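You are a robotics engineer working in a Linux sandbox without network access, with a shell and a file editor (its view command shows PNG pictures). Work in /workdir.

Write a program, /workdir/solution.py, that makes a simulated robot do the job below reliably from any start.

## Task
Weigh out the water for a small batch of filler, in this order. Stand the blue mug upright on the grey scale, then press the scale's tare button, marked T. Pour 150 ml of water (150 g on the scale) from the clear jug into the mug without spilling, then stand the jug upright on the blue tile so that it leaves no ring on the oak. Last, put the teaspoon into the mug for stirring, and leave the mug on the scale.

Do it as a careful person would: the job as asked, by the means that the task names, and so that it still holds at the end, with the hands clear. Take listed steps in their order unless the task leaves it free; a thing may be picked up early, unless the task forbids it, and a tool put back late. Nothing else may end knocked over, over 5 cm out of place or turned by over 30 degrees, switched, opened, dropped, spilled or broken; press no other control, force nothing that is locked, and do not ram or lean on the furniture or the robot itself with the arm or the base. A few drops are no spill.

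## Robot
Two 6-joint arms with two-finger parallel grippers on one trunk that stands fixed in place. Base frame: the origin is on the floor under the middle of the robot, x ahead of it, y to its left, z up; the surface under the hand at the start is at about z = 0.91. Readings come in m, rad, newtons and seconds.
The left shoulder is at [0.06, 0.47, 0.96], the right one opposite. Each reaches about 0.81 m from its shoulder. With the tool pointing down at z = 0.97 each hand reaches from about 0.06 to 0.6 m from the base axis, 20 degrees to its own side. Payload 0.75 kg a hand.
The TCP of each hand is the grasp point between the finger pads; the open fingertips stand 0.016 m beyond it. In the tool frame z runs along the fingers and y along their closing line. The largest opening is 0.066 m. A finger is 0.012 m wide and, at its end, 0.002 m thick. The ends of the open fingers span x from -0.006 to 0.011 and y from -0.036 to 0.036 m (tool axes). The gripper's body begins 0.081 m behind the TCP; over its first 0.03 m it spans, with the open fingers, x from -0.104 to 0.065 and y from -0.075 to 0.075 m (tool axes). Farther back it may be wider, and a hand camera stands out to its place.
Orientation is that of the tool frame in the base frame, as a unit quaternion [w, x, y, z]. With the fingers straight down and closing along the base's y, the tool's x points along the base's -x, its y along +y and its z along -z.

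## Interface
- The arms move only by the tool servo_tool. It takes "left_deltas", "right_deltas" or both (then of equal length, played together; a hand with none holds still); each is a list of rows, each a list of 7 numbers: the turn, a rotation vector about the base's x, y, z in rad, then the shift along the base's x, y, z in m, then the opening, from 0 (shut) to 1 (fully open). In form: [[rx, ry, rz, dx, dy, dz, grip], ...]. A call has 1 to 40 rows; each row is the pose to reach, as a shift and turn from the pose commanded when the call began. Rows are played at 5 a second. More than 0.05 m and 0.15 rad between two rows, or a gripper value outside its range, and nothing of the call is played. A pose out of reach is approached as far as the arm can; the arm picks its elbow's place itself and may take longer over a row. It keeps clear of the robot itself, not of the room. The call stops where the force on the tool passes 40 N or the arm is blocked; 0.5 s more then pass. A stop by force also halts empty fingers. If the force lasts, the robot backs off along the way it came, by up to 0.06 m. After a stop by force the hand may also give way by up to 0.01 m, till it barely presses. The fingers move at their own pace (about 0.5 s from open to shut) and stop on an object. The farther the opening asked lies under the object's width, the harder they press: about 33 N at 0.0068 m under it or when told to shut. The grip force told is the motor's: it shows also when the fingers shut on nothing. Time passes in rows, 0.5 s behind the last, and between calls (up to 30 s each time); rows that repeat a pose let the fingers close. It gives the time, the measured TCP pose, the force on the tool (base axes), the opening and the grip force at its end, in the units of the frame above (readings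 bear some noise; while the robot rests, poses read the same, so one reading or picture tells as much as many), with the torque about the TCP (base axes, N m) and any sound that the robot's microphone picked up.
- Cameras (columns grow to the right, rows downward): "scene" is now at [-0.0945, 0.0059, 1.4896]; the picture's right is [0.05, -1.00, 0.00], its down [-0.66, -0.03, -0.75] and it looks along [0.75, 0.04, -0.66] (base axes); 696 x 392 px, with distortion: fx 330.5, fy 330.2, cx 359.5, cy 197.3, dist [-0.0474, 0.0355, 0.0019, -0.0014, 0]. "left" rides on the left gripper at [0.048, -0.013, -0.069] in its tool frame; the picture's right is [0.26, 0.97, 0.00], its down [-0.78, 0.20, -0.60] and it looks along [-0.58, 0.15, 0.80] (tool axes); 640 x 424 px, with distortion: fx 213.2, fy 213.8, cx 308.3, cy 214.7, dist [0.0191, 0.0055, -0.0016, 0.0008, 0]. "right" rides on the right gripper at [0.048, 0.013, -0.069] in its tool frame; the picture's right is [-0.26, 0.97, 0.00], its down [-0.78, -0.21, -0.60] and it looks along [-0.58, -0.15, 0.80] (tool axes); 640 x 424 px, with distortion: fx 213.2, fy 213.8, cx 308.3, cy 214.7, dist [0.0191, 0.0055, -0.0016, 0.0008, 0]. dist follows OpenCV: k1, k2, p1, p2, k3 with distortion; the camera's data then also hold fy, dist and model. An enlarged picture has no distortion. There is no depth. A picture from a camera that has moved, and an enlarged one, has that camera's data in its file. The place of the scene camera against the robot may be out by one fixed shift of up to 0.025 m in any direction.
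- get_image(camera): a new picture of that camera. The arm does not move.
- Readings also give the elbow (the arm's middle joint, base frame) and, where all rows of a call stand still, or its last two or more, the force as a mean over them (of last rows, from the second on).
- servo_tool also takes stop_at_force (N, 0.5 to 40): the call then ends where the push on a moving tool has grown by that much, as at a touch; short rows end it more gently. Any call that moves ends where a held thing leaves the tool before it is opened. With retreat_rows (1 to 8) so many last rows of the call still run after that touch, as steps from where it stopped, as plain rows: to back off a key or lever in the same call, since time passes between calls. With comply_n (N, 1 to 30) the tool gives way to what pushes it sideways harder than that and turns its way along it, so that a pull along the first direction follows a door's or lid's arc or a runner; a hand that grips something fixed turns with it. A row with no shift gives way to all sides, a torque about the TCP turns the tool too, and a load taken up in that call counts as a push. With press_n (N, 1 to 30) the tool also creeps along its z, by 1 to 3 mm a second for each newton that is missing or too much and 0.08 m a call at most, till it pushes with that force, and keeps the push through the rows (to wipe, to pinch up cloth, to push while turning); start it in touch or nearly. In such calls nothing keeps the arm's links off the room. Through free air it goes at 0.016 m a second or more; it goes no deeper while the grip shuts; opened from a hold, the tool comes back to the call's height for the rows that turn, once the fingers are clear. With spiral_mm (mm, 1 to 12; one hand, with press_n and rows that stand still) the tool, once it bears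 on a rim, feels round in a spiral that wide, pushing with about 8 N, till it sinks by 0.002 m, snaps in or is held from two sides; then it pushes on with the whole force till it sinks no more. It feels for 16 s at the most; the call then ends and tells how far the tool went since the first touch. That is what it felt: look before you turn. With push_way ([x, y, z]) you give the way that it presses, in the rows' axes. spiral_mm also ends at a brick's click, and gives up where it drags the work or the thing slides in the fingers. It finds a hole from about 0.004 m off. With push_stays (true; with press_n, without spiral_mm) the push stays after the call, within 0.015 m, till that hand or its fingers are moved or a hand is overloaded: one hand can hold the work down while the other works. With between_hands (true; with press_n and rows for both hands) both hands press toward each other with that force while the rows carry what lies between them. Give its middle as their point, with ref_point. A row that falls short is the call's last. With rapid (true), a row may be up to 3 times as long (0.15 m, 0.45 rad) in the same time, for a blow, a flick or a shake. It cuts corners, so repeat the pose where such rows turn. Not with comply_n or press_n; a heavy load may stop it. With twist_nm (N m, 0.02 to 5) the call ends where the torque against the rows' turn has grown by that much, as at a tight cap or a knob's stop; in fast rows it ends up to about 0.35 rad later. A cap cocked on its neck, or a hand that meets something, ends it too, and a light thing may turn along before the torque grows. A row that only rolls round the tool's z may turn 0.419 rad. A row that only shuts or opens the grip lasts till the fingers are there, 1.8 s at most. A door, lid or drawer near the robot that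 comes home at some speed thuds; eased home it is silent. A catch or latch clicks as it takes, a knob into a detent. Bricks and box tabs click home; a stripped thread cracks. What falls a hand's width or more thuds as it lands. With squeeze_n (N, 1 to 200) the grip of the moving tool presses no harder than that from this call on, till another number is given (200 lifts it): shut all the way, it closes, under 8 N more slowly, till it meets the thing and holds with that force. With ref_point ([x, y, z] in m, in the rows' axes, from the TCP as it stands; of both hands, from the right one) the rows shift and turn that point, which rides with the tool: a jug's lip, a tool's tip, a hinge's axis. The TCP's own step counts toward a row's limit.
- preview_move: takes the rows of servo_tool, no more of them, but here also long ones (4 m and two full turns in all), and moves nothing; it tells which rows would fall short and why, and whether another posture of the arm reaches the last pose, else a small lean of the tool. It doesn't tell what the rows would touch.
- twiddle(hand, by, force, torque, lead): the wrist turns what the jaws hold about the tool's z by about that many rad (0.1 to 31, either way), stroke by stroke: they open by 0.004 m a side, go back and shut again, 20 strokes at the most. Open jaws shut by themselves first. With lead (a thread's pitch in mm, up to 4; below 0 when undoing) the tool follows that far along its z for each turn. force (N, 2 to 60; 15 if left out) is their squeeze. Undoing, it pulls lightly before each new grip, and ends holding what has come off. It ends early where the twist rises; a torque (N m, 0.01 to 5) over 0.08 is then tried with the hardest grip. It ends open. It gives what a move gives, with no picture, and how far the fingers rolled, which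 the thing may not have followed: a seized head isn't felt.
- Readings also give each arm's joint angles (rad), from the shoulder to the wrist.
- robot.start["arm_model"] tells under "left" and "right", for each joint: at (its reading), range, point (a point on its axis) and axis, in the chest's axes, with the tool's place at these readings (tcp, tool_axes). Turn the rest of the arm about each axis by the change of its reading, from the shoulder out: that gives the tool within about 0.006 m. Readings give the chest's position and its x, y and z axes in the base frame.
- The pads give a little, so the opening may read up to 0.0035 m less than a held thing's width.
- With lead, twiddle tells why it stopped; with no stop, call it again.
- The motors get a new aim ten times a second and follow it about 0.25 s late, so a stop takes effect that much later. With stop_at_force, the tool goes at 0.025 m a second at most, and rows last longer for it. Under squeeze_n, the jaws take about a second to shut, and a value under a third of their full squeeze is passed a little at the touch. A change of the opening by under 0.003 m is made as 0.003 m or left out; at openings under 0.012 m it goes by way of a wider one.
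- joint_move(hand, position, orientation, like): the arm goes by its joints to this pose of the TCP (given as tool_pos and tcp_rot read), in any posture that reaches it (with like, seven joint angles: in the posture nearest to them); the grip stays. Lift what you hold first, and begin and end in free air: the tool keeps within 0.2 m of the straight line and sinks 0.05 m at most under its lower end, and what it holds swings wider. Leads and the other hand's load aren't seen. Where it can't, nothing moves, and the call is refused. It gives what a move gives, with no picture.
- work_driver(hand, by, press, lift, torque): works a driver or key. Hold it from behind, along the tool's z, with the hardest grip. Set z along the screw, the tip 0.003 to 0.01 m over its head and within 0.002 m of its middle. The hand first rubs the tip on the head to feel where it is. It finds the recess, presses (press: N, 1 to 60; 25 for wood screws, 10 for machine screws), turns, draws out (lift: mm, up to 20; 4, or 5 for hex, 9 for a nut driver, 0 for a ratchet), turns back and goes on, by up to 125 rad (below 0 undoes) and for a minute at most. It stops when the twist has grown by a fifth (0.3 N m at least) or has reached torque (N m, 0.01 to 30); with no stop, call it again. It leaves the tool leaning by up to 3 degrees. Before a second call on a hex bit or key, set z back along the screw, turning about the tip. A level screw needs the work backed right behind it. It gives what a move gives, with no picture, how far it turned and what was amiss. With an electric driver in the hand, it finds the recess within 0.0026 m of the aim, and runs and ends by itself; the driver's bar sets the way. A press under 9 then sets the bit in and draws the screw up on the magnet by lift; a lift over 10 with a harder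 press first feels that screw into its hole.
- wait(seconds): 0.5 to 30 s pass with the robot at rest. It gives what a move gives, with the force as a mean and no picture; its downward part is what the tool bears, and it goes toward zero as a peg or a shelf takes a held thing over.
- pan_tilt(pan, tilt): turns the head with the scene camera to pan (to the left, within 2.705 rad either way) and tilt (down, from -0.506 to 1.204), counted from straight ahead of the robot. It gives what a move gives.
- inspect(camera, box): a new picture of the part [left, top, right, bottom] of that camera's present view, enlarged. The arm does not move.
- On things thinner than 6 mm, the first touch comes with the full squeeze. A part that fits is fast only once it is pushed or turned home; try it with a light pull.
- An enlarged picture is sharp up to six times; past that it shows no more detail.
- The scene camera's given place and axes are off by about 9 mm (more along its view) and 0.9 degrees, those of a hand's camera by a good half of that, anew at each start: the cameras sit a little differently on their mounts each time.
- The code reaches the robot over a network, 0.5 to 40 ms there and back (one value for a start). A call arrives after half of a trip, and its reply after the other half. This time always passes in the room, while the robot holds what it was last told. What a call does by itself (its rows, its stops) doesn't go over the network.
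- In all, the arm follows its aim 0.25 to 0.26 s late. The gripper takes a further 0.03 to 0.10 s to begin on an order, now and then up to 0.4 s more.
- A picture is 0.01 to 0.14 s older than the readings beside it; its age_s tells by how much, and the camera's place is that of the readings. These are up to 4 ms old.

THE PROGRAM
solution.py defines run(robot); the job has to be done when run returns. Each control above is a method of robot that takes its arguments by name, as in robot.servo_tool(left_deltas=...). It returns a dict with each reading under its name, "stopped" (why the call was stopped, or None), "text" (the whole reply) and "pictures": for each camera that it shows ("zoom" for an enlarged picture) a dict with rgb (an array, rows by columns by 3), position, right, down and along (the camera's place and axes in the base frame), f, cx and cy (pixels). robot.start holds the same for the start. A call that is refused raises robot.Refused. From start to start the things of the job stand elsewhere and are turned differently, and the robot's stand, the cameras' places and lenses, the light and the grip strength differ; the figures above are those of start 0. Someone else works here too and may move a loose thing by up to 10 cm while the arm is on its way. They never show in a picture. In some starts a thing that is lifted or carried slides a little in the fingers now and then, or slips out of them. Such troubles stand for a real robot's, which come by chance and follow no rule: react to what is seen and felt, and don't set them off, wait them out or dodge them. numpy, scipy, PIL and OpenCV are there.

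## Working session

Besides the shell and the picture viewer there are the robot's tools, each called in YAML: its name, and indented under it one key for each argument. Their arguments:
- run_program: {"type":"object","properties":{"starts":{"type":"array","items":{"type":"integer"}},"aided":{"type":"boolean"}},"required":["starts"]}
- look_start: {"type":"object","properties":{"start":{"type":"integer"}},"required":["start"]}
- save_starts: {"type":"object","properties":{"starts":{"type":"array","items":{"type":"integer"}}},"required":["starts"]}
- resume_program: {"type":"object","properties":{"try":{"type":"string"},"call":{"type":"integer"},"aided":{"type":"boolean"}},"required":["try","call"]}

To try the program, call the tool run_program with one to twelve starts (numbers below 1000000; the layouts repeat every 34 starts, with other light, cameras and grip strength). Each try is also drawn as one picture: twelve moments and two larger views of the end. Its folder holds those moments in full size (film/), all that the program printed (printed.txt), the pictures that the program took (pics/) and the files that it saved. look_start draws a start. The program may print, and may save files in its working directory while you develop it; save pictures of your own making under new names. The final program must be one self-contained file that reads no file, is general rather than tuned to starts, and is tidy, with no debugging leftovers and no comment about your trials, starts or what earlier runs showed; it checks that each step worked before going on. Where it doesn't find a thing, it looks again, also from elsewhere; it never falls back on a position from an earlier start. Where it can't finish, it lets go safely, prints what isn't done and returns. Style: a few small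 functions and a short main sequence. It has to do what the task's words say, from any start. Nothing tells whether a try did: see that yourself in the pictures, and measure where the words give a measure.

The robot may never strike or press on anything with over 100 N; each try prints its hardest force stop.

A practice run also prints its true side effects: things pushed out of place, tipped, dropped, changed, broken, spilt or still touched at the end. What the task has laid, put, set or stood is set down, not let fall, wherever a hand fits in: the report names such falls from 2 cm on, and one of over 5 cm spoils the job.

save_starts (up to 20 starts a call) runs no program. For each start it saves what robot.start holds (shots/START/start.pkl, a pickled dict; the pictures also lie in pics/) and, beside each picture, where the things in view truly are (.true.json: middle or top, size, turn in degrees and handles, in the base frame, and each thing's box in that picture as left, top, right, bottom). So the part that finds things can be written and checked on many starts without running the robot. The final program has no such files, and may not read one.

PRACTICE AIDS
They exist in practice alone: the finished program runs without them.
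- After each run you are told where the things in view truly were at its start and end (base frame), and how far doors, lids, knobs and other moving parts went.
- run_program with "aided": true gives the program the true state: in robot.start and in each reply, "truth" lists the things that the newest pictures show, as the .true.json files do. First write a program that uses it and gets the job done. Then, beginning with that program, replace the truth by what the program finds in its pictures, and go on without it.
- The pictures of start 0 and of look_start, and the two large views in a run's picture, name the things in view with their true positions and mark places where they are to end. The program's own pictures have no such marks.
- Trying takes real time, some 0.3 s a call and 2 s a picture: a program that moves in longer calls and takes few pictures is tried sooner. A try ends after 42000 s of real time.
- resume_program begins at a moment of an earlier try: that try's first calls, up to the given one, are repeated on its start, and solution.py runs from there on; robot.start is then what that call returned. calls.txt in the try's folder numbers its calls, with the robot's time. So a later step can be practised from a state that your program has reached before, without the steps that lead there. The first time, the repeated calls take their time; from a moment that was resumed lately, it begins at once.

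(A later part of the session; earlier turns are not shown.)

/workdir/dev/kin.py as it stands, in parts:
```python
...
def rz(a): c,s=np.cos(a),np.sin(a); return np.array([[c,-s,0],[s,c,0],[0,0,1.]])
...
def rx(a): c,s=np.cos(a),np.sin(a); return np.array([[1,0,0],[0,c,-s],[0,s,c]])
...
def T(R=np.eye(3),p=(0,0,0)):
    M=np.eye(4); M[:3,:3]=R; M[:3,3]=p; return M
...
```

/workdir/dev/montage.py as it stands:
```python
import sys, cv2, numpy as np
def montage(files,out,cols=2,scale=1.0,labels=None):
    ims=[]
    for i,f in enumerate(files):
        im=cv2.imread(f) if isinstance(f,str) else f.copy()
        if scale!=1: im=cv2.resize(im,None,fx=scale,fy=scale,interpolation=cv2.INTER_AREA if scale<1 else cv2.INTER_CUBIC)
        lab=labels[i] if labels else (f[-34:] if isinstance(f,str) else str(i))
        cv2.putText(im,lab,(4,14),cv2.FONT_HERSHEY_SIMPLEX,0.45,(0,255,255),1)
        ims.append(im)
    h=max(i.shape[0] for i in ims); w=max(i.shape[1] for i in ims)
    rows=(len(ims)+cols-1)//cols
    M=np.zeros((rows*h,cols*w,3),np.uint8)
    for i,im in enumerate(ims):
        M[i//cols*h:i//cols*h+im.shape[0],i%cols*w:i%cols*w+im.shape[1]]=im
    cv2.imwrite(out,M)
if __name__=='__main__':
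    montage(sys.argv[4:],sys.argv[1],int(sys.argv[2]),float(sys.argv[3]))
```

run_program:
  starts: [3,7]
  aided: true

```text
start 3: the program ran to its end; ended at 190 s after 65 calls; force stops 0; side effects: none; picture: runs/005_start3/film.png
truly, at the start (base frame, m): mug middle [0.486, -0.212, 0.957], turned -142.0 degrees; batch scale middle [0.58, 0.006, 0.919], turned -90.0 degrees; batch scale tare button middle [0.494, -0.049, 0.929], slid to -0.0 (shut 0.0, open 0.002); gauging jug middle [0.425, 0.194, 0.97], turned -123.0 degrees; navy wall tile middle [0.682, 0.252, 0.914], turned -96.0 degrees; teaspoon middle [0.344, -0.086, 0.917], turned -54.0 degrees
truly, at the end (base frame, m): mug middle [0.486, -0.212, 0.957], turned -142.0 degrees; batch scale middle [0.58, 0.006, 0.919], turned -90.0 degrees; batch scale tare button middle [0.494, -0.049, 0.929], slid to -0.0 (shut 0.0, open 0.002); gauging jug middle [0.425, 0.194, 0.97], turned -123.0 degrees; navy wall tile middle [0.682, 0.252, 0.914], turned -96.0 degrees; teaspoon middle [0.344, -0.086, 0.917], turned -54.0 degrees
truly, parts that move: batch scale tare button slides from 0 (shut) to 2 (open) mm: -0 at the start, -0 to -0 on the way, -0 at the end
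0.11  0.7  -0.4 ] [ 0.003   0.0011 -0.0099] [-0.84  1.07  0.05]
[ 0.6  -0.3   1.71  0.5   1.09  1.  ] [ 0.0024  0.0027 -0.0128] [-1.71  1.09 -0.28]
[ 0.65  0.15  1.03 -0.11  1.45 -0.52] [-0.001  -0.0014 -0.0038] [ 0.4   0.65 -0.14]
[ 0.72  0.23  1.24 -0.01  0.87 -2.04] [ 0.0019 -0.0022  0.0007] [-0.23  0.86 -0.16]
[ 0.76 -0.08  1.61 -0.07  1.01 -0.02] [ 0.0037  0.0031 -0.0092] [-0.8   0.46  0.29]
[ 0.83 -0.15  1.83 -0.44  0.51 -1.82] [ 0.0034  0.0029 -0.0115] [-1.27  2.14 -0.08]
[ 0.35 -0.1   1.68  0.65  0.79 -2.68] [-0.0034  0.0008 -0.0043] [-0.64  1.38  0.59]
[ 0.87  0.06  1.22 -0.01  1.31  0.43] [-0.     -0.0013 -0.0034] [-0.57 -0.1  -0.14]
[ 0.99  0.02  1.28 -0.32  1.23  2.28] [ 0.0029  0.0043 -0.013 ] [-2.19  1.46 -0.38]
[ 1.1   0.13  1.21 -0.44  1.21  0.23] [-0.0006 -0.0017 -0.0054] [-0.12  0.54 -0.27]
[ 0.28 -0.18  1.58  0.88  1.26  0.71] [ 0.0072  0.0037 -0.0094] [-1.53  0.92 -0.19]
[ 1.28  0.32  1.2  -0.77  1.04  2.89] [-0.0002 -0.0024 -0.007 ] [-1.94  0.79 -0.78]
[ 1.05  0.27  0.9  -0.19  1.32  1.48] [ 0.0033  0.0088 -0.0234] [-2.77  1.07 -0.46]
fk err [[ 2.47486693e-05 -1.00011291e-03 -3.40724884e-03 -1.22884369e-04]
 [-9.99891670e-04  1.49971455e-06 -2.48143428e-05  2.80954873e-04]
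 [ 3.40722532e-03 -2.22216406e-05  2.62489369e-05 -3.96468583e-05]
 [ 0.00000000e+00  0.00000000e+00  0.00000000e+00  0.00000000e+00]]
[-1.04 -0.26  1.64  0.63  1.13  1.16] [-0.0011  0.0015  0.0029] [-0.43  1.13  0.05]
[-0.26  0.12  1.31 -0.67  1.18 -0.21] [-0.0037  0.001  -0.0044] [0.52 0.12 0.07]
[-1.28 -0.2   1.75  0.72  1.17 -2.13] [ 0.0021 -0.0059 -0.008 ] [1.69 0.47 0.67]
[-0.89 -0.22  1.65  0.14  0.92 -1.2 ] [-0.0023  0.0005 -0.0068] [1.34 0.41 0.36]
[-0.48  0.21  1.17 -0.43  0.96 -2.06] [-0.0015 -0.0018 -0.0066] [1.36 0.78 0.12]
[-0.51  0.18  1.04 -0.33  1.59 -1.06] [ 0.0071 -0.004  -0.0186] [1.42 1.99 0.94]
[-0.7   0.55  0.59  0.22  1.57  1.72] [-0.0011  0.0019 -0.0046] [0.16 1.45 0.37]
[-0.56  0.37  0.65 -0.21  1.72  1.78] [ 0.0084 -0.0055 -0.0156] [ 1.13  1.89 -0.13]
[-0.4   0.15  1.32 -0.66  1.23 -0.16] [ 0.0044 -0.002  -0.016 ] [ 1.15  1.38 -0.17]
[-1.21  0.15  1.55  0.93  0.88 -2.24] [ 0.0016 -0.003  -0.0183] [1.93 0.86 0.8 ]
[-0.79  0.13  1.52  0.07  0.64 -2.85] [-0.0006 -0.0034 -0.0254] [3.08 2.44 0.03]
[-0.76  0.13  1.11  0.18  1.07  2.18] [-0.0006 -0.0008 -0.0048] [ 0.46  1.31 -0.1 ]
[-0.54 -0.44  2.01 -0.31  0.69  0.76] [ 0.0017 -0.0027 -0.0054] [ 0.58  0.7  -0.67]
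[-1.11 -0.07  1.7   0.89  0.95  0.92] [-0.0015  0.001  -0.006 ] [ 0.15  1.49 -0.12]

start 7: the program ran to its end; ended at 193 s after 64 calls; force stops 0; side effects: none; picture: runs/005_start7/film.png
truly, at the start (base frame, m): mug middle [0.484, -0.277, 0.957], turned -44.0 degrees; batch scale middle [0.537, -0.001, 0.919], turned -89.0 degrees; batch scale tare button middle [0.452, -0.058, 0.929], slid to -0.0 (shut 0.0, open 0.002); gauging jug middle [0.372, 0.188, 0.97], turned 155.0 degrees; navy wall tile middle [0.603, 0.272, 0.914], turned 38.0 degrees; teaspoon middle [0.335, 0.042, 0.917], turned 97.0 degrees
truly, at the end (base frame, m): mug middle [0.484, -0.277, 0.957], turned -44.0 degrees; batch scale middle [0.537, -0.001, 0.919], turned -89.0 degrees; batch scale tare button middle [0.452, -0.058, 0.929], slid to -0.0 (shut 0.0, open 0.002); gauging jug middle [0.372, 0.188, 0.97], turned 155.0 degrees; navy wall tile middle [0.603, 0.272, 0.914], turned 38.0 degrees; teaspoon middle [0.335, 0.042, 0.917], turned 97.0 degrees
truly, parts that move: batch scale tare button slides from 0 (shut) to 2 (open) mm: -0 at the start, -0 to -0 on the way, -0 at the end
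0.11  0.72 -0.4 ] [ 0.0037  0.0027 -0.0077] [-1.02  1.19  0.35]
[ 0.64 -0.41  1.79  0.51  1.12  0.98] [ 0.0026  0.003  -0.0122] [-1.93  1.06 -0.35]
[ 0.7   0.01  1.22 -0.12  1.4  -0.51] [-0.0002 -0.0003 -0.0032] [ 0.19  0.35 -0.02]
[ 0.77  0.1   1.43 -0.01  0.82 -2.03] [ 0.0001 -0.0013 -0.0007] [-0.46  0.83  0.06]
[ 0.82 -0.19  1.73 -0.07  1.01 -0.01] [ 0.005   0.0033 -0.0097] [-0.83  0.8   0.01]
[ 0.9  -0.26  1.95 -0.46  0.51 -1.79] [ 0.0033  0.003  -0.0119] [-1.48  2.08 -0.22]
[ 0.36 -0.23  1.81  0.67  0.8  -2.72] [-0.0034  0.0006 -0.0036] [-0.86  1.11  0.75]
[ 0.94 -0.05  1.35 -0.    1.29  0.43] [-0.     -0.0009 -0.0032] [-0.48  0.1  -0.23]
[ 1.08 -0.09  1.4  -0.34  1.22  2.3 ] [ 0.0027  0.0055 -0.0117] [-2.35  0.84 -0.56]
[ 1.18  0.03  1.34 -0.46  1.19  0.25] [-0.0007 -0.0011 -0.0031] [-0.28  0.27 -0.15]
[ 0.28 -0.3   1.69  0.9   1.3   0.68] [ 0.0069  0.0031 -0.0065] [-1.35  0.83 -0.39]
[ 1.36  0.23  1.34 -0.8   1.01  2.94] [-0.001  -0.001  -0.0063] [-1.65  0.66 -0.67]
[ 1.13  0.15  1.08 -0.2   1.27  1.5 ] [ 0.0015  0.0094 -0.022 ] [-2.81  0.74 -0.68]
fk err [[ 1.04538464e-05  1.36131984e-03 -1.40594826e-03  7.74774501e-05]
 [ 1.35949288e-03  1.99992867e-06 -1.00012756e-04  7.78226923e-05]
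 [ 1.40873623e-03 -1.09995883e-04  1.20448023e-05 -1.39288310e-04]
 [ 0.00000000e+00  0.00000000e+00  0.00000000e+00  0.00000000e+00]]
[-1.17 -0.33  1.72  0.65  1.14  1.13] [-0.0017  0.      0.001 ] [-0.22  0.82 -0.28]
[-0.3   0.02  1.45 -0.69  1.17 -0.18] [-0.001   0.0006 -0.0044] [0.66 0.15 0.38]
[-1.4  -0.26  1.81  0.73  1.18 -2.14] [ 0.0007 -0.0043 -0.0064] [1.54 0.26 0.29]
[-0.99 -0.27  1.72  0.16  0.93 -1.22] [-0.0001 -0.0026 -0.0154] [2.1  0.94 0.67]
[-0.53  0.1   1.32 -0.45  0.94 -2.02] [-0.0012  0.0007 -0.0047] [ 1.49  0.68 -0.01]
[-0.57  0.06  1.19 -0.34  1.57 -1.03] [ 0.0051 -0.0024 -0.0154] [1.5  1.62 0.71]
[-0.77  0.37  0.87  0.22  1.46  1.7 ] [-0.0011  0.0017 -0.0054] [0.27 1.68 0.24]
[-0.62  0.2   0.89 -0.22  1.64  1.81] [ 0.0072 -0.0043 -0.0134] [ 1.04  1.75 -0.18]
[-0.61  0.45  0.48 -0.29  1.87 -2.07] [ 0.0001 -0.0011 -0.0041] [ 1.29  0.41 -0.15]
[-0.45  0.05  1.44 -0.68  1.22 -0.14] [ 0.0044 -0.0028 -0.0137] [1.19 1.69 0.29]
[-0.79  0.48  0.53 -0.22  1.69 -2.4 ] [ 0.0002 -0.0005 -0.0052] [1.28 0.71 0.13]
[-1.3   0.1   1.61  0.95  0.89 -2.26] [ 0.001  -0.0046 -0.0152] [1.94 0.54 0.96]
[-1.14 -0.04  1.48  0.64  1.3  -0.71] [ 0.0001 -0.005  -0.0155] [ 1.8   0.49 -0.36]
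[-1.13  0.13  1.13  0.58  1.38 -2.88] [-0.0028 -0.001  -0.0044] [ 1.38  0.71 -0.03]
```

```bash
cd /workdir; python3 dev/montage.py dev/m1.png 3 1 $(ls runs/005_start3/pics/0[0-9][0-9]_right.png | sed -n 2,10p)
```

```text
(no output)
```

View /workdir/dev/m1.png

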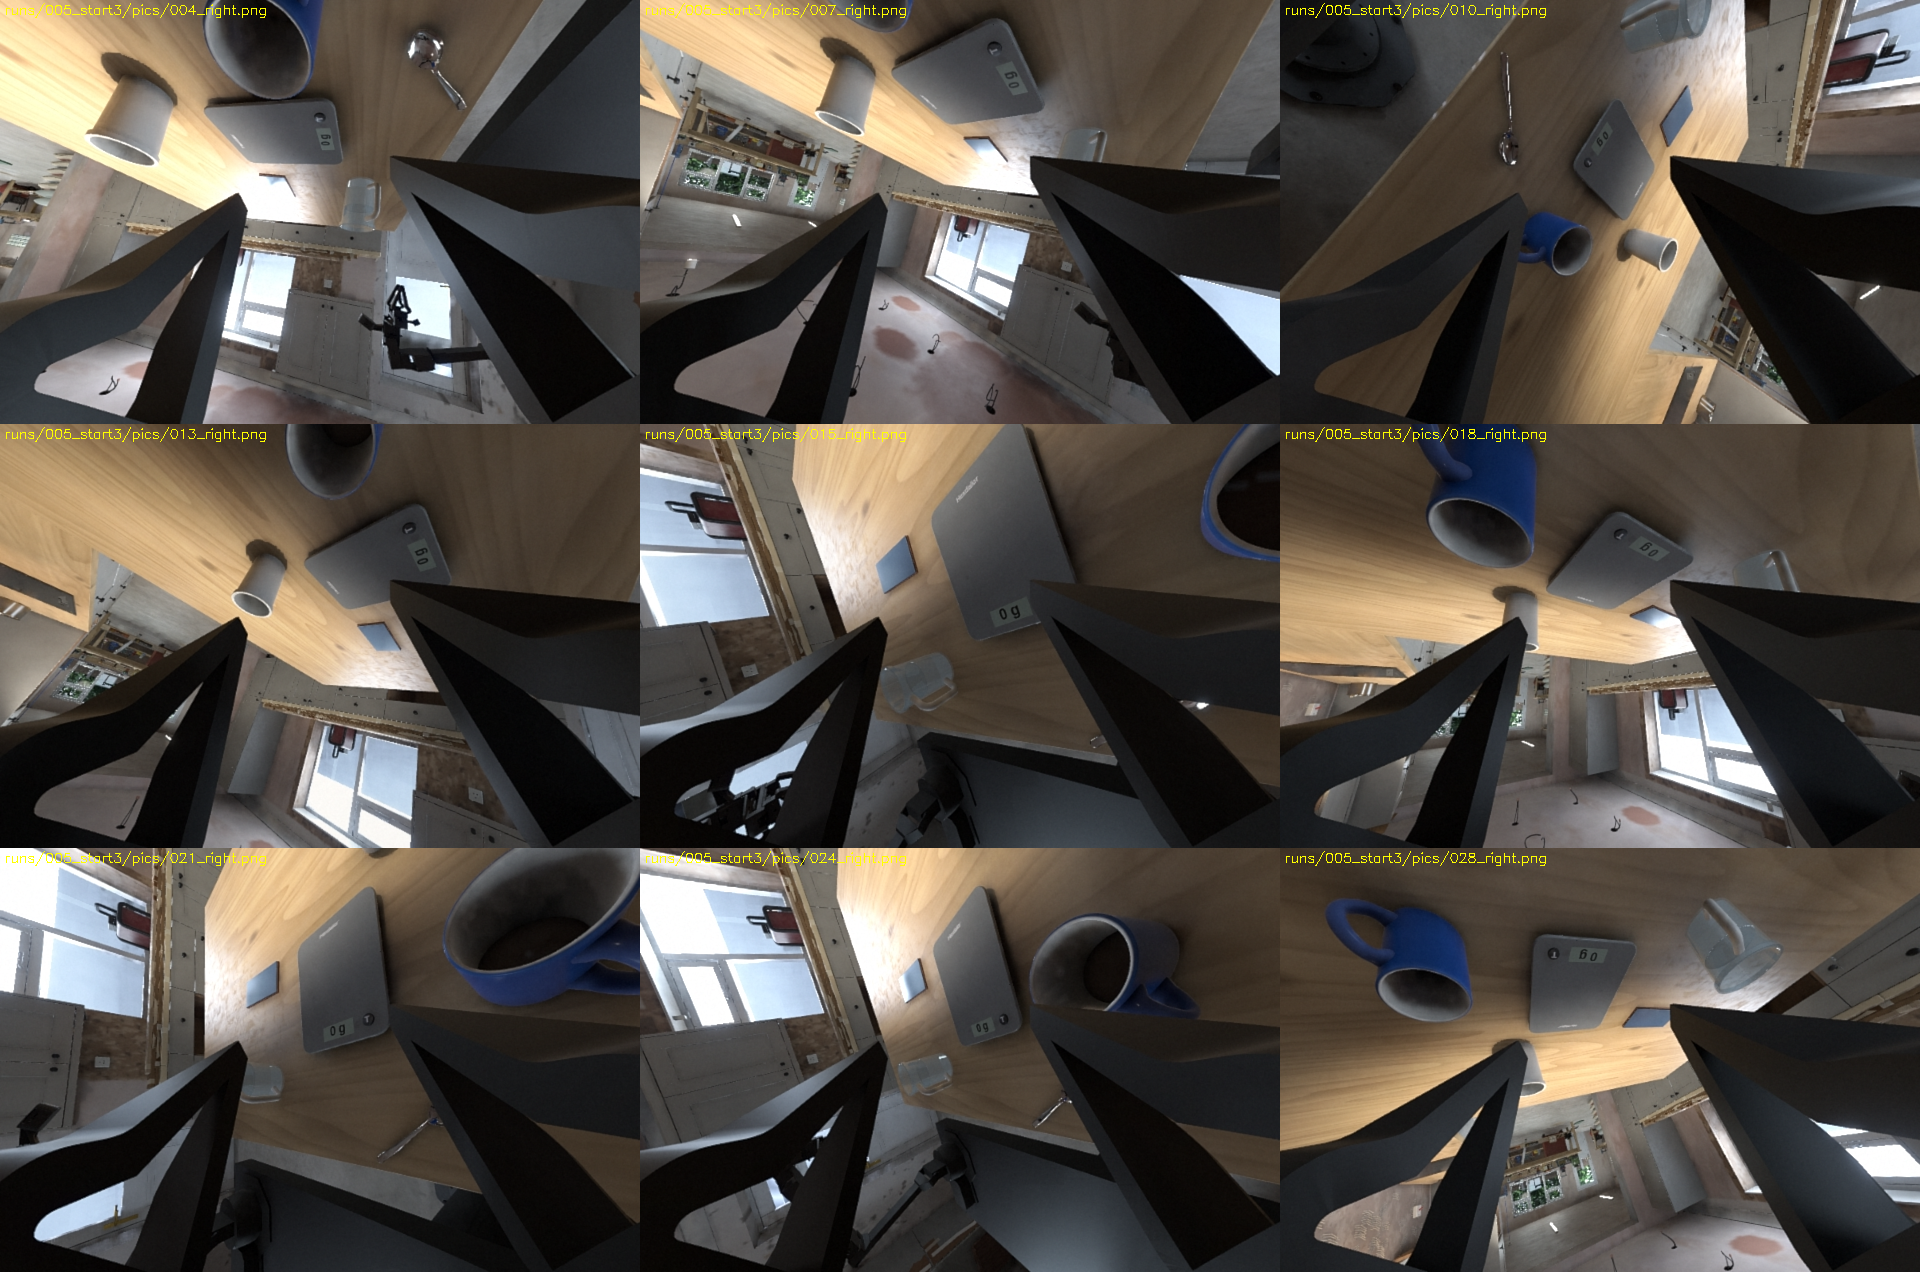

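```bash
cd /workdir; cat > dev/vis.py <<'E'
import numpy as np, cv2, json
from scipy import ndimage as ndi
from scipy.optimize import least_squares
from kin import *
def loadpic(path):
    d=json.load(open(path[:-4]+'.json')); d={k:(np.array(v) if isinstance(v,list) else v) for k,v in d.items()}
    d['rgb']=cv2.imread(path)[...,::-1].copy(); return d
class View:
    def __init__(s,pic):
        s.rgb=pic['rgb']; s.f=np.array([pic['f'],pic.get('fy',pic['f'])]); s.c=np.array([pic['cx'],pic['cy']])
        s.dist=np.array(pic.get('dist',np.zeros(5)),float)
        R=np.c_[pic['right'],pic['down'],pic['along']]; s.M=T(Ro.from_matrix(R).as_matrix(),pic['position'])
        s.img=cv2.GaussianBlur(np.log(s.rgb.astype(np.float32)+8),(0,0),0.8)
    def proj(s,P,M=None):
        M=s.M if M is None else M
        c=(np.asarray(P)-M[:3,3])@M[:3,:3]; z=np.maximum(c[...,2],1e-3); x,y=c[...,0]/z,c[...,1]/z
        k1,k2,p1,p2,_=s.dist; r=np.minimum(x*x+y*y,6); k=1+k1*r+k2*r*r
        return np.stack([x*k+2*p1*x*y+p2*(r+2*x*x),y*k+p1*(r+2*y*y)+2*p2*x*y],-1)*s.f+s.c
    def ray(s,uv):
        K=np.array([[s.f[0],0,s.c[0]],[0,s.f[1],s.c[1]],[0,0,1]])
        n=cv2.undistortPoints(np.array(uv,float).reshape(-1,1,2),K,s.dist).reshape(-1,2)
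        return np.c_[n,np.ones(len(n))]@s.M[:3,:3].T
    def onplane(s,uv,z):
        d=s.ray(uv); return s.M[:3,3]+d*((z-s.M[2,3])/d[:,2:3])
    def sample(s,uv,img=None):
        uv=np.asarray(uv,np.float32); return cv2.remap(s.img if img is None else img,uv[...,0],uv[...,1],cv2.INTER_LINEAR,borderMode=cv2.BORDER_REPLICATE)
def ap(M,P): return np.asarray(P)@M[:3,:3].T+M[:3,3]
def flat(x,y,yaw,z=0.91): return T(rz(yaw),[x,y,z])
def truepose(t):
    c=np.array(t['centre']); yaw=np.radians(t['yaw']); off={'mug':0.019,'gauging jug':0.023}.get(t['name'],0)
    return flat(c[0]-off*np.cos(yaw),c[1]-off*np.sin(yaw),yaw,t['foot_top_z'][0])
def ring(r,z,n=48,a0=0,a1=2*np.pi,c=(0,0)):
    a=np.linspace(a0,a1,n); return np.c_[c[0]+r*np.cos(a),c[1]+r*np.sin(a),np.full(n,z)]
def seg(a,b,n): return np.linspace(a,b,n)
def rrect(w,h,r,z,c=(0,0),step=0.008):
    pts=[]
    for k,(sx,sy) in enumerate([(1,1),(-1,1),(-1,-1),(1,-1)]):
        pts.append(ring(r,z,4 if r else 1,k*np.pi/2,(k+1)*np.pi/2,(c[0]+sx*(w/2-r),c[1]+sy*(h/2-r))))
    P=np.vstack(pts+[pts[0][:1]]); out=[]
    for a,b in zip(P[:-1],P[1:]): out.append(np.linspace(a,b,max(1,int(round(np.linalg.norm(b-a)/step))),endpoint=False))
    return np.vstack(out+[P[:1]])
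def draw(v,lines,im=None,col=(0,255,0),k=1):
    im=cv2.resize(v.rgb[...,::-1],None,fx=k,fy=k,interpolation=cv2.INTER_CUBIC) if im is None else im
    for L in lines:
        for u in v.proj(L):
            if np.abs(u).max()<5000: cv2.circle(im,tuple(np.round(((u+.5)*k-.5)*8).astype(int)),6,col,-1,cv2.LINE_AA,3)
    return im
def rectify(v,M,x0,x1,y0,y1,z,res):
    X,Y=np.meshgrid(np.arange(x0,x1,res),np.arange(y1,y0,-res))
    return v.sample(v.proj(ap(M,np.stack([X,Y,np.full_like(X,z)],-1))),v.rgb)
E
cat > dev/t1.py <<'E'
import sys; sys.path.insert(0,'dev')
from vis import *
import pickle
from montage import montage
tr={t['name']:t for t in json.load(open('shots/3/pics/000_scene.true.json'))['things']}
Z={k:View(p) for k,p in pickle.load(open('runs/002_start3/zooms.pkl','rb')).items()}
def grid(im,x0,y1,res):
    im=np.ascontiguousarray((255*(im[...,::-1]/255.)**0.7).astype(np.uint8))
    for k in range(-30,30):
        u=int(round((k*0.01-x0)/res)); w=int(round((y1-k*0.01)/res))
        for j in range(-30,30):
            ww=int(round((y1-j*0.01)/res)); cv2.circle(im,(u,ww),2 if (k%5==0 and j%5==0) else 1,(0,0,255) if k==0 or j==0 else (0,255,0),-1)
    return im
a=grid(rectify(Z['batch scale'],truepose(tr['batch scale']),-0.12,0.12,-0.15,0.15,0.018,0.0005),-0.12,0.15,0.0005)
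ims=[a]
for n in ('gauging jug','mug'):
    M=truepose(tr[n])@T(rx(np.pi/2))
    ims.append(grid(rectify(Z[n],M,-0.06,0.11,-0.03,0.15,0,0.0003),-0.06,0.15,0.0003))
montage(ims,'dev/m1.png',3)
E
python3 dev/t1.py
```

```text
(no output)
```

View /workdir/dev/m1.png

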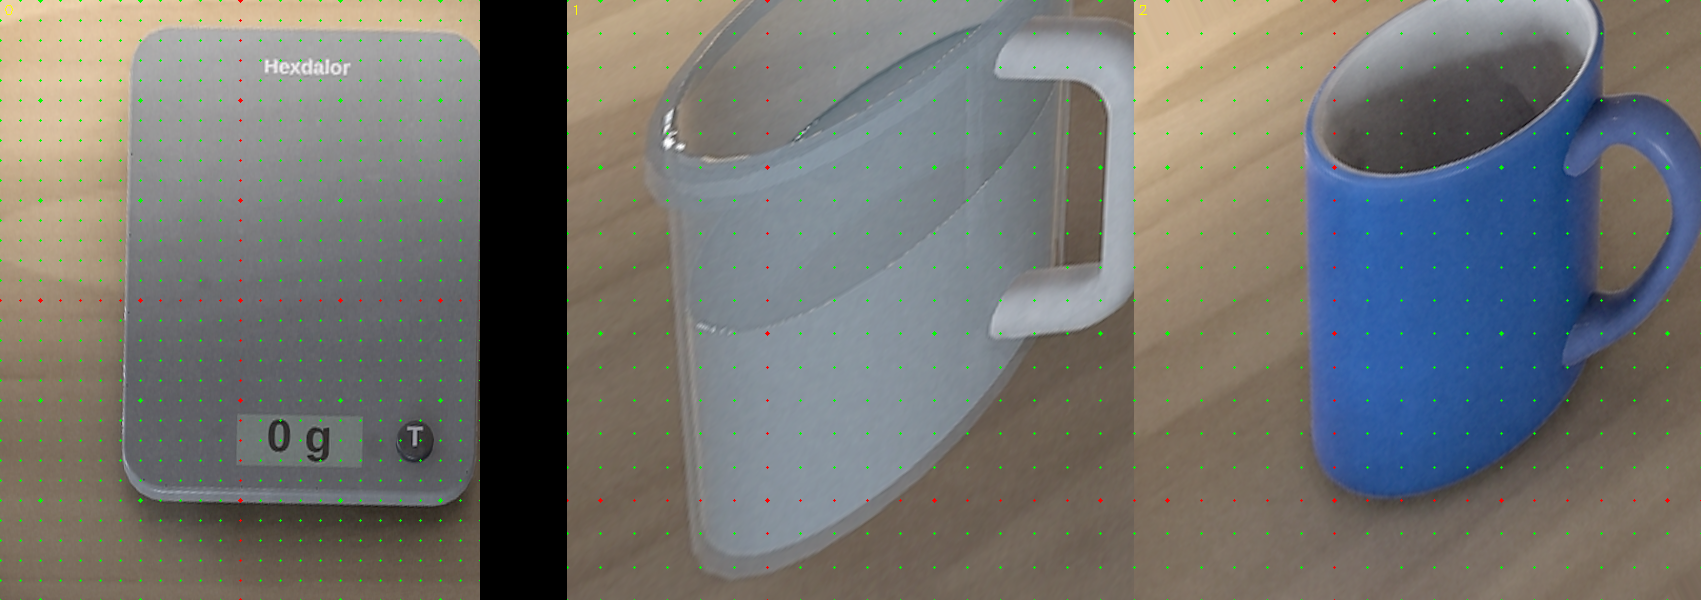

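```bash
cd /workdir; cat >> dev/vis.py <<'E'
MIX=np.array([[0.33,0.34,0.33],[1.6,0,-1.6],[-1.2,2.4,-1.2]],np.float32).T
def search(v,uv,nrm,reach,step=0.5):
    t=np.arange(-reach-1,reach+1.01,step); tang=nrm[:,::-1]*[1,-1]
    prof=sum(v.sample(uv[:,None]+t[None,:,None]*nrm[:,None]+k*tang[:,None]) for k in (-1.5,0,1.5))/3@MIX
    k=int(round(1/step)); g=np.linalg.norm(prof[:,2*k:]-prof[:,:-2*k],axis=2); t=t[k:-k]
    w=g*np.exp(-0.5*(t/(0.8*reach))**2); i=np.clip(w.argmax(1),1,len(t)-2); r=np.arange(len(i))
    a,b,c=g[r,i-1],g[r,i],g[r,i+1]
    return t[i]+step*np.clip(0.5*(c-a)/np.maximum(2*b-a-c,1e-6),-1,1),b
def edgefit(views,model,x0,sig,reaches,mask=None):
    "model(x,i)->(cam pose, polylines)"
    x=np.array(x0,float); x0=x.copy()
    for reach in reaches:
        obs=[]
        for i,v in enumerate(views):
            M,lines=model(x,i); us=[v.proj(L,M) for L in lines]
            uv=np.vstack(us); tg=np.vstack([np.gradient(u,axis=0) for u in us]); tg/=np.linalg.norm(tg,axis=1)[:,None]+1e-9
            nrm=tg[:,::-1]*[1,-1]; h,w=v.rgb.shape[:2]
            ok=(uv>3).all(1)&(uv<[w-4,h-4]).all(1)&((np.vstack(lines)-M[:3,3])@M[:3,2]>0.02)
            uv=np.clip(uv,-10,2000)
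            if getattr(v,'mask',None) is not None: ok&=v.sample(uv[:,None],v.mask)[:,0]==0
            d,g=search(v,uv,nrm,reach); obs.append((uv+d[:,None]*nrm,nrm,ok*np.minimum(g/0.12,1)))
        def res(x):
            out=[]
            for i,v in enumerate(views):
                M,lines=model(x,i); u,n,w=obs[i]; out.append(((v.proj(np.vstack(lines),M)-u)*n).sum(1)*w)
            return np.concatenate(out)
        sc=max(0.5,reach/5)
        for it in range(3):
            r=res(x); J=np.stack([(res(x+1e-3*sig*np.eye(len(x))[k])-r)/1e-3 for k in range(len(x))],1)
            w=1/(1+(r/sc)**2)/sc**2
            x=x+sig*np.linalg.solve(J.T@(w[:,None]*J)+np.eye(len(x)),-J.T@(w*r)-(x-x0)/sig)
    r=res(x); w=np.concatenate([o[2] for o in obs]); return x,((np.abs(r)<0.8)&(w>0.5)).sum(),(w>0).sum()
def nudge(M,x): return T(rv(x[3:6])@M[:3,:3],M[:3,3]+x[:3])
def sides(eye,r0,z0,r1,z1,n=14):
    a=np.arctan2(eye[1],eye[0]); h=np.arccos(min(1,(r0+(r1-r0)*(eye[2]-z0)/(z1-z0))/np.hypot(eye[0],eye[1])))
    return a,h,[seg([r0*np.cos(b),r0*np.sin(b),z0],[r1*np.cos(b),r1*np.sin(b),z1],n) for b in (a-h,a+h)]
E
cat > dev/t2.py <<'E'
import sys; sys.path.insert(0,'dev')
from vis import *
import pickle
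from montage import montage
tr={t['name']:t for t in json.load(open('shots/3/pics/000_scene.true.json'))['things']}
Z={k:View(p) for k,p in pickle.load(open('runs/002_start3/zooms.pkl','rb')).items()}
P={k:truepose(t) for k,t in tr.items() if 'yaw' in t}
names=['batch scale','navy wall tile','mug']; views=[Z[n] for n in names]
def model(x,i):
    M=nudge(views[i].M,x); O=P[names[i]]; eye=ap(inv(O),M[:3,3])
    if i==0: L=[rrect(0.17,0.22,0.02,0.018)[:45],rrect(0.062+x[6],0.025+x[7],0,0.018,(x[8],-0.086+x[9]),0.004),ring(0.009+x[10],0.02,16,c=(0.055,-0.086))]
    if i==1: L=[rrect(0.15,0.075,0,0.008)]
    if i==2:
        a,h,S=sides(eye,0.039,0.01,0.039,0.09); L=S+[ring(0.036+x[11],0.095,24,a-1.2,a+1.2),ring(0.0385,0.094,24,a+1.6,a+4.7)]
    return M,[ap(O,l) for l in L]
x0=np.r_[-0.014,0.031,0,0,0,0,np.zeros(6)]
x,n,m=edgefit(views,model,x0,np.r_[[0.02]*3,[0.02]*3,[0.0005]*6],[20,15,10,6,4,3,2,2]); print(np.round(x,4),n,m)
ims=[]
for v in Z.values(): v.M0=v.M
for i,v in enumerate(views):
    M,L=model(x,i); v.M=M; ims.append(draw(v,L)); v.M=v.M0
for v in Z.values(): v.M=nudge(v.M,x)
pickle.dump(Z,open('dev/Z3.pkl','wb'))
def grid(im,x0,y1,res):
    im=np.ascontiguousarray((255*(im[...,::-1]/255.)**0.7).astype(np.uint8))
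    for k in range(-30,30):
        u=int(round((k*0.01-x0)/res))
        for j in range(-30,30):
            ww=int(round((y1-j*0.01)/res)); cv2.circle(im,(u,ww),2 if (k%5==0 and j%5==0) else 1,(0,0,255) if k==0 or j==0 else (0,255,0),-1)
    return im
ims=ims[:1]
for n in ('gauging jug','mug'):
    M=truepose(tr[n])@T(rx(np.pi/2))
    ims.append(grid(rectify(Z[n],M,-0.06,0.11,-0.01,0.135,0,0.0003),-0.06,0.135,0.0003))
ims.append(grid(rectify(Z['teaspoon'],P['teaspoon'],-0.085,0.085,-0.03,0.03,0.008,0.00025),-0.085,0.03,0.00025))
montage(ims,'dev/m1.png',2)
E
python3 dev/t2.py
```

```text
Traceback (most recent call last):
  File "/workdir/dev/t2.py", line 17, in <module>
    x,n,m=edgefit(views,model,x0,np.r_[[0.02]*3,[0.02]*3,[0.0005]*6],[20,15,10,6,4,3,2,2]); print(np.round(x,4),n,m)
          ~~~~~~~^^^^^^^^^^^^^^^^^^^^^^^^^^^^^^^^^^^^^^^^^^^^^^^^^^^^^^^^^^^^^^^^^^^^^^^^^
  File "/workdir/dev/vis.py", line 79, in edgefit
    r=res(x); J=np.stack([(res(x+1e-3*sig*np.eye(len(x))[k])-r)/1e-3 for k in range(len(x))],1)
  File "/workdir/dev/vis.py", line 75, in res
    M,lines=model(x,i); u,n,w=obs[i]; out.append(((v.proj(np.vstack(lines),M)-u)*n).sum(1)*w)
                                                   ~~~~~~~~~~~~~~~~~~~~~~~~~~^~
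ValueError: operands could not be broadcast together with shapes (104,2) (106,2) 
```

View /workdir/dev/m1.png

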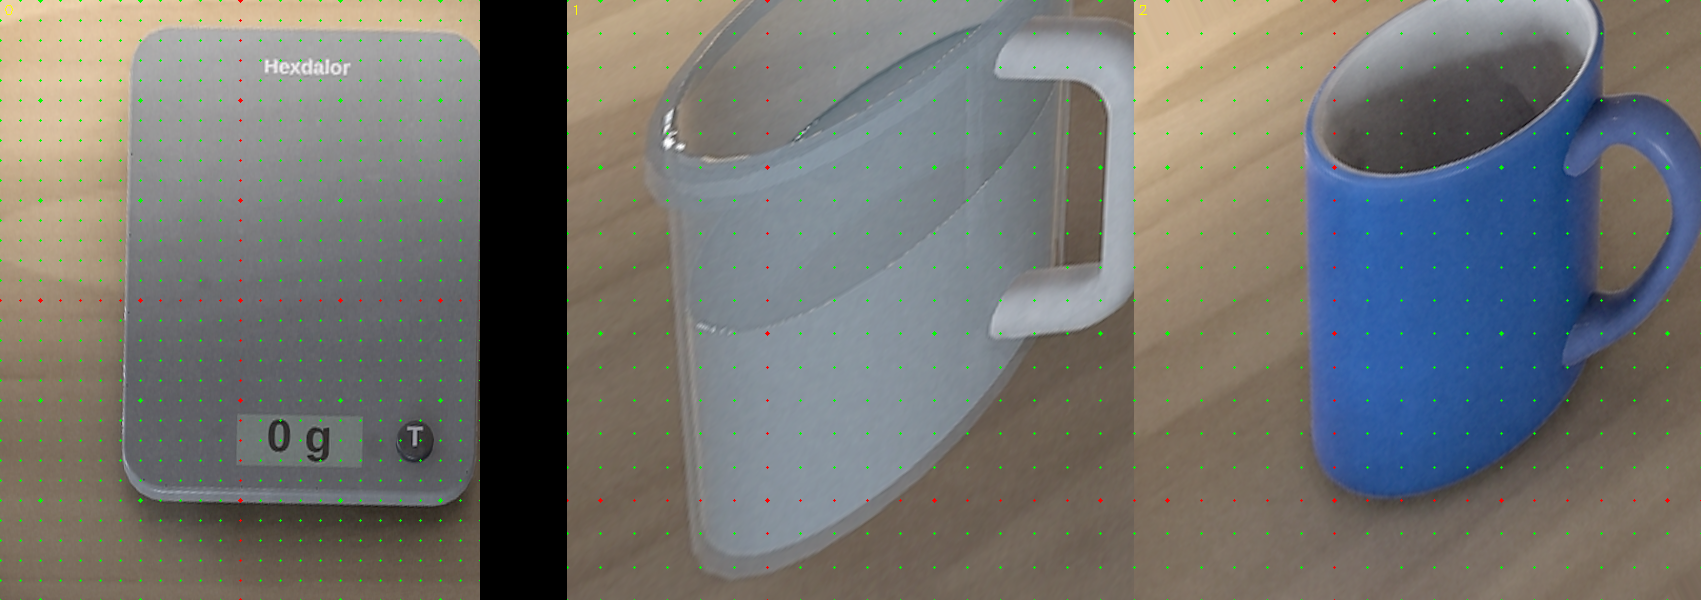

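```bash
cd /workdir; sed -i 's/(x\[8\],-0.086+x\[9\]),0.004)/(x[8],-0.086+x[9]),0.0047)/' dev/t2.py; python3 dev/t2.py
```

```text
[ 0.0165  0.0107 -0.0201  0.0088  0.0073  0.0215 -0.0018 -0.001  -0.0002
  0.0012 -0.0002  0.0018] 160 231
```

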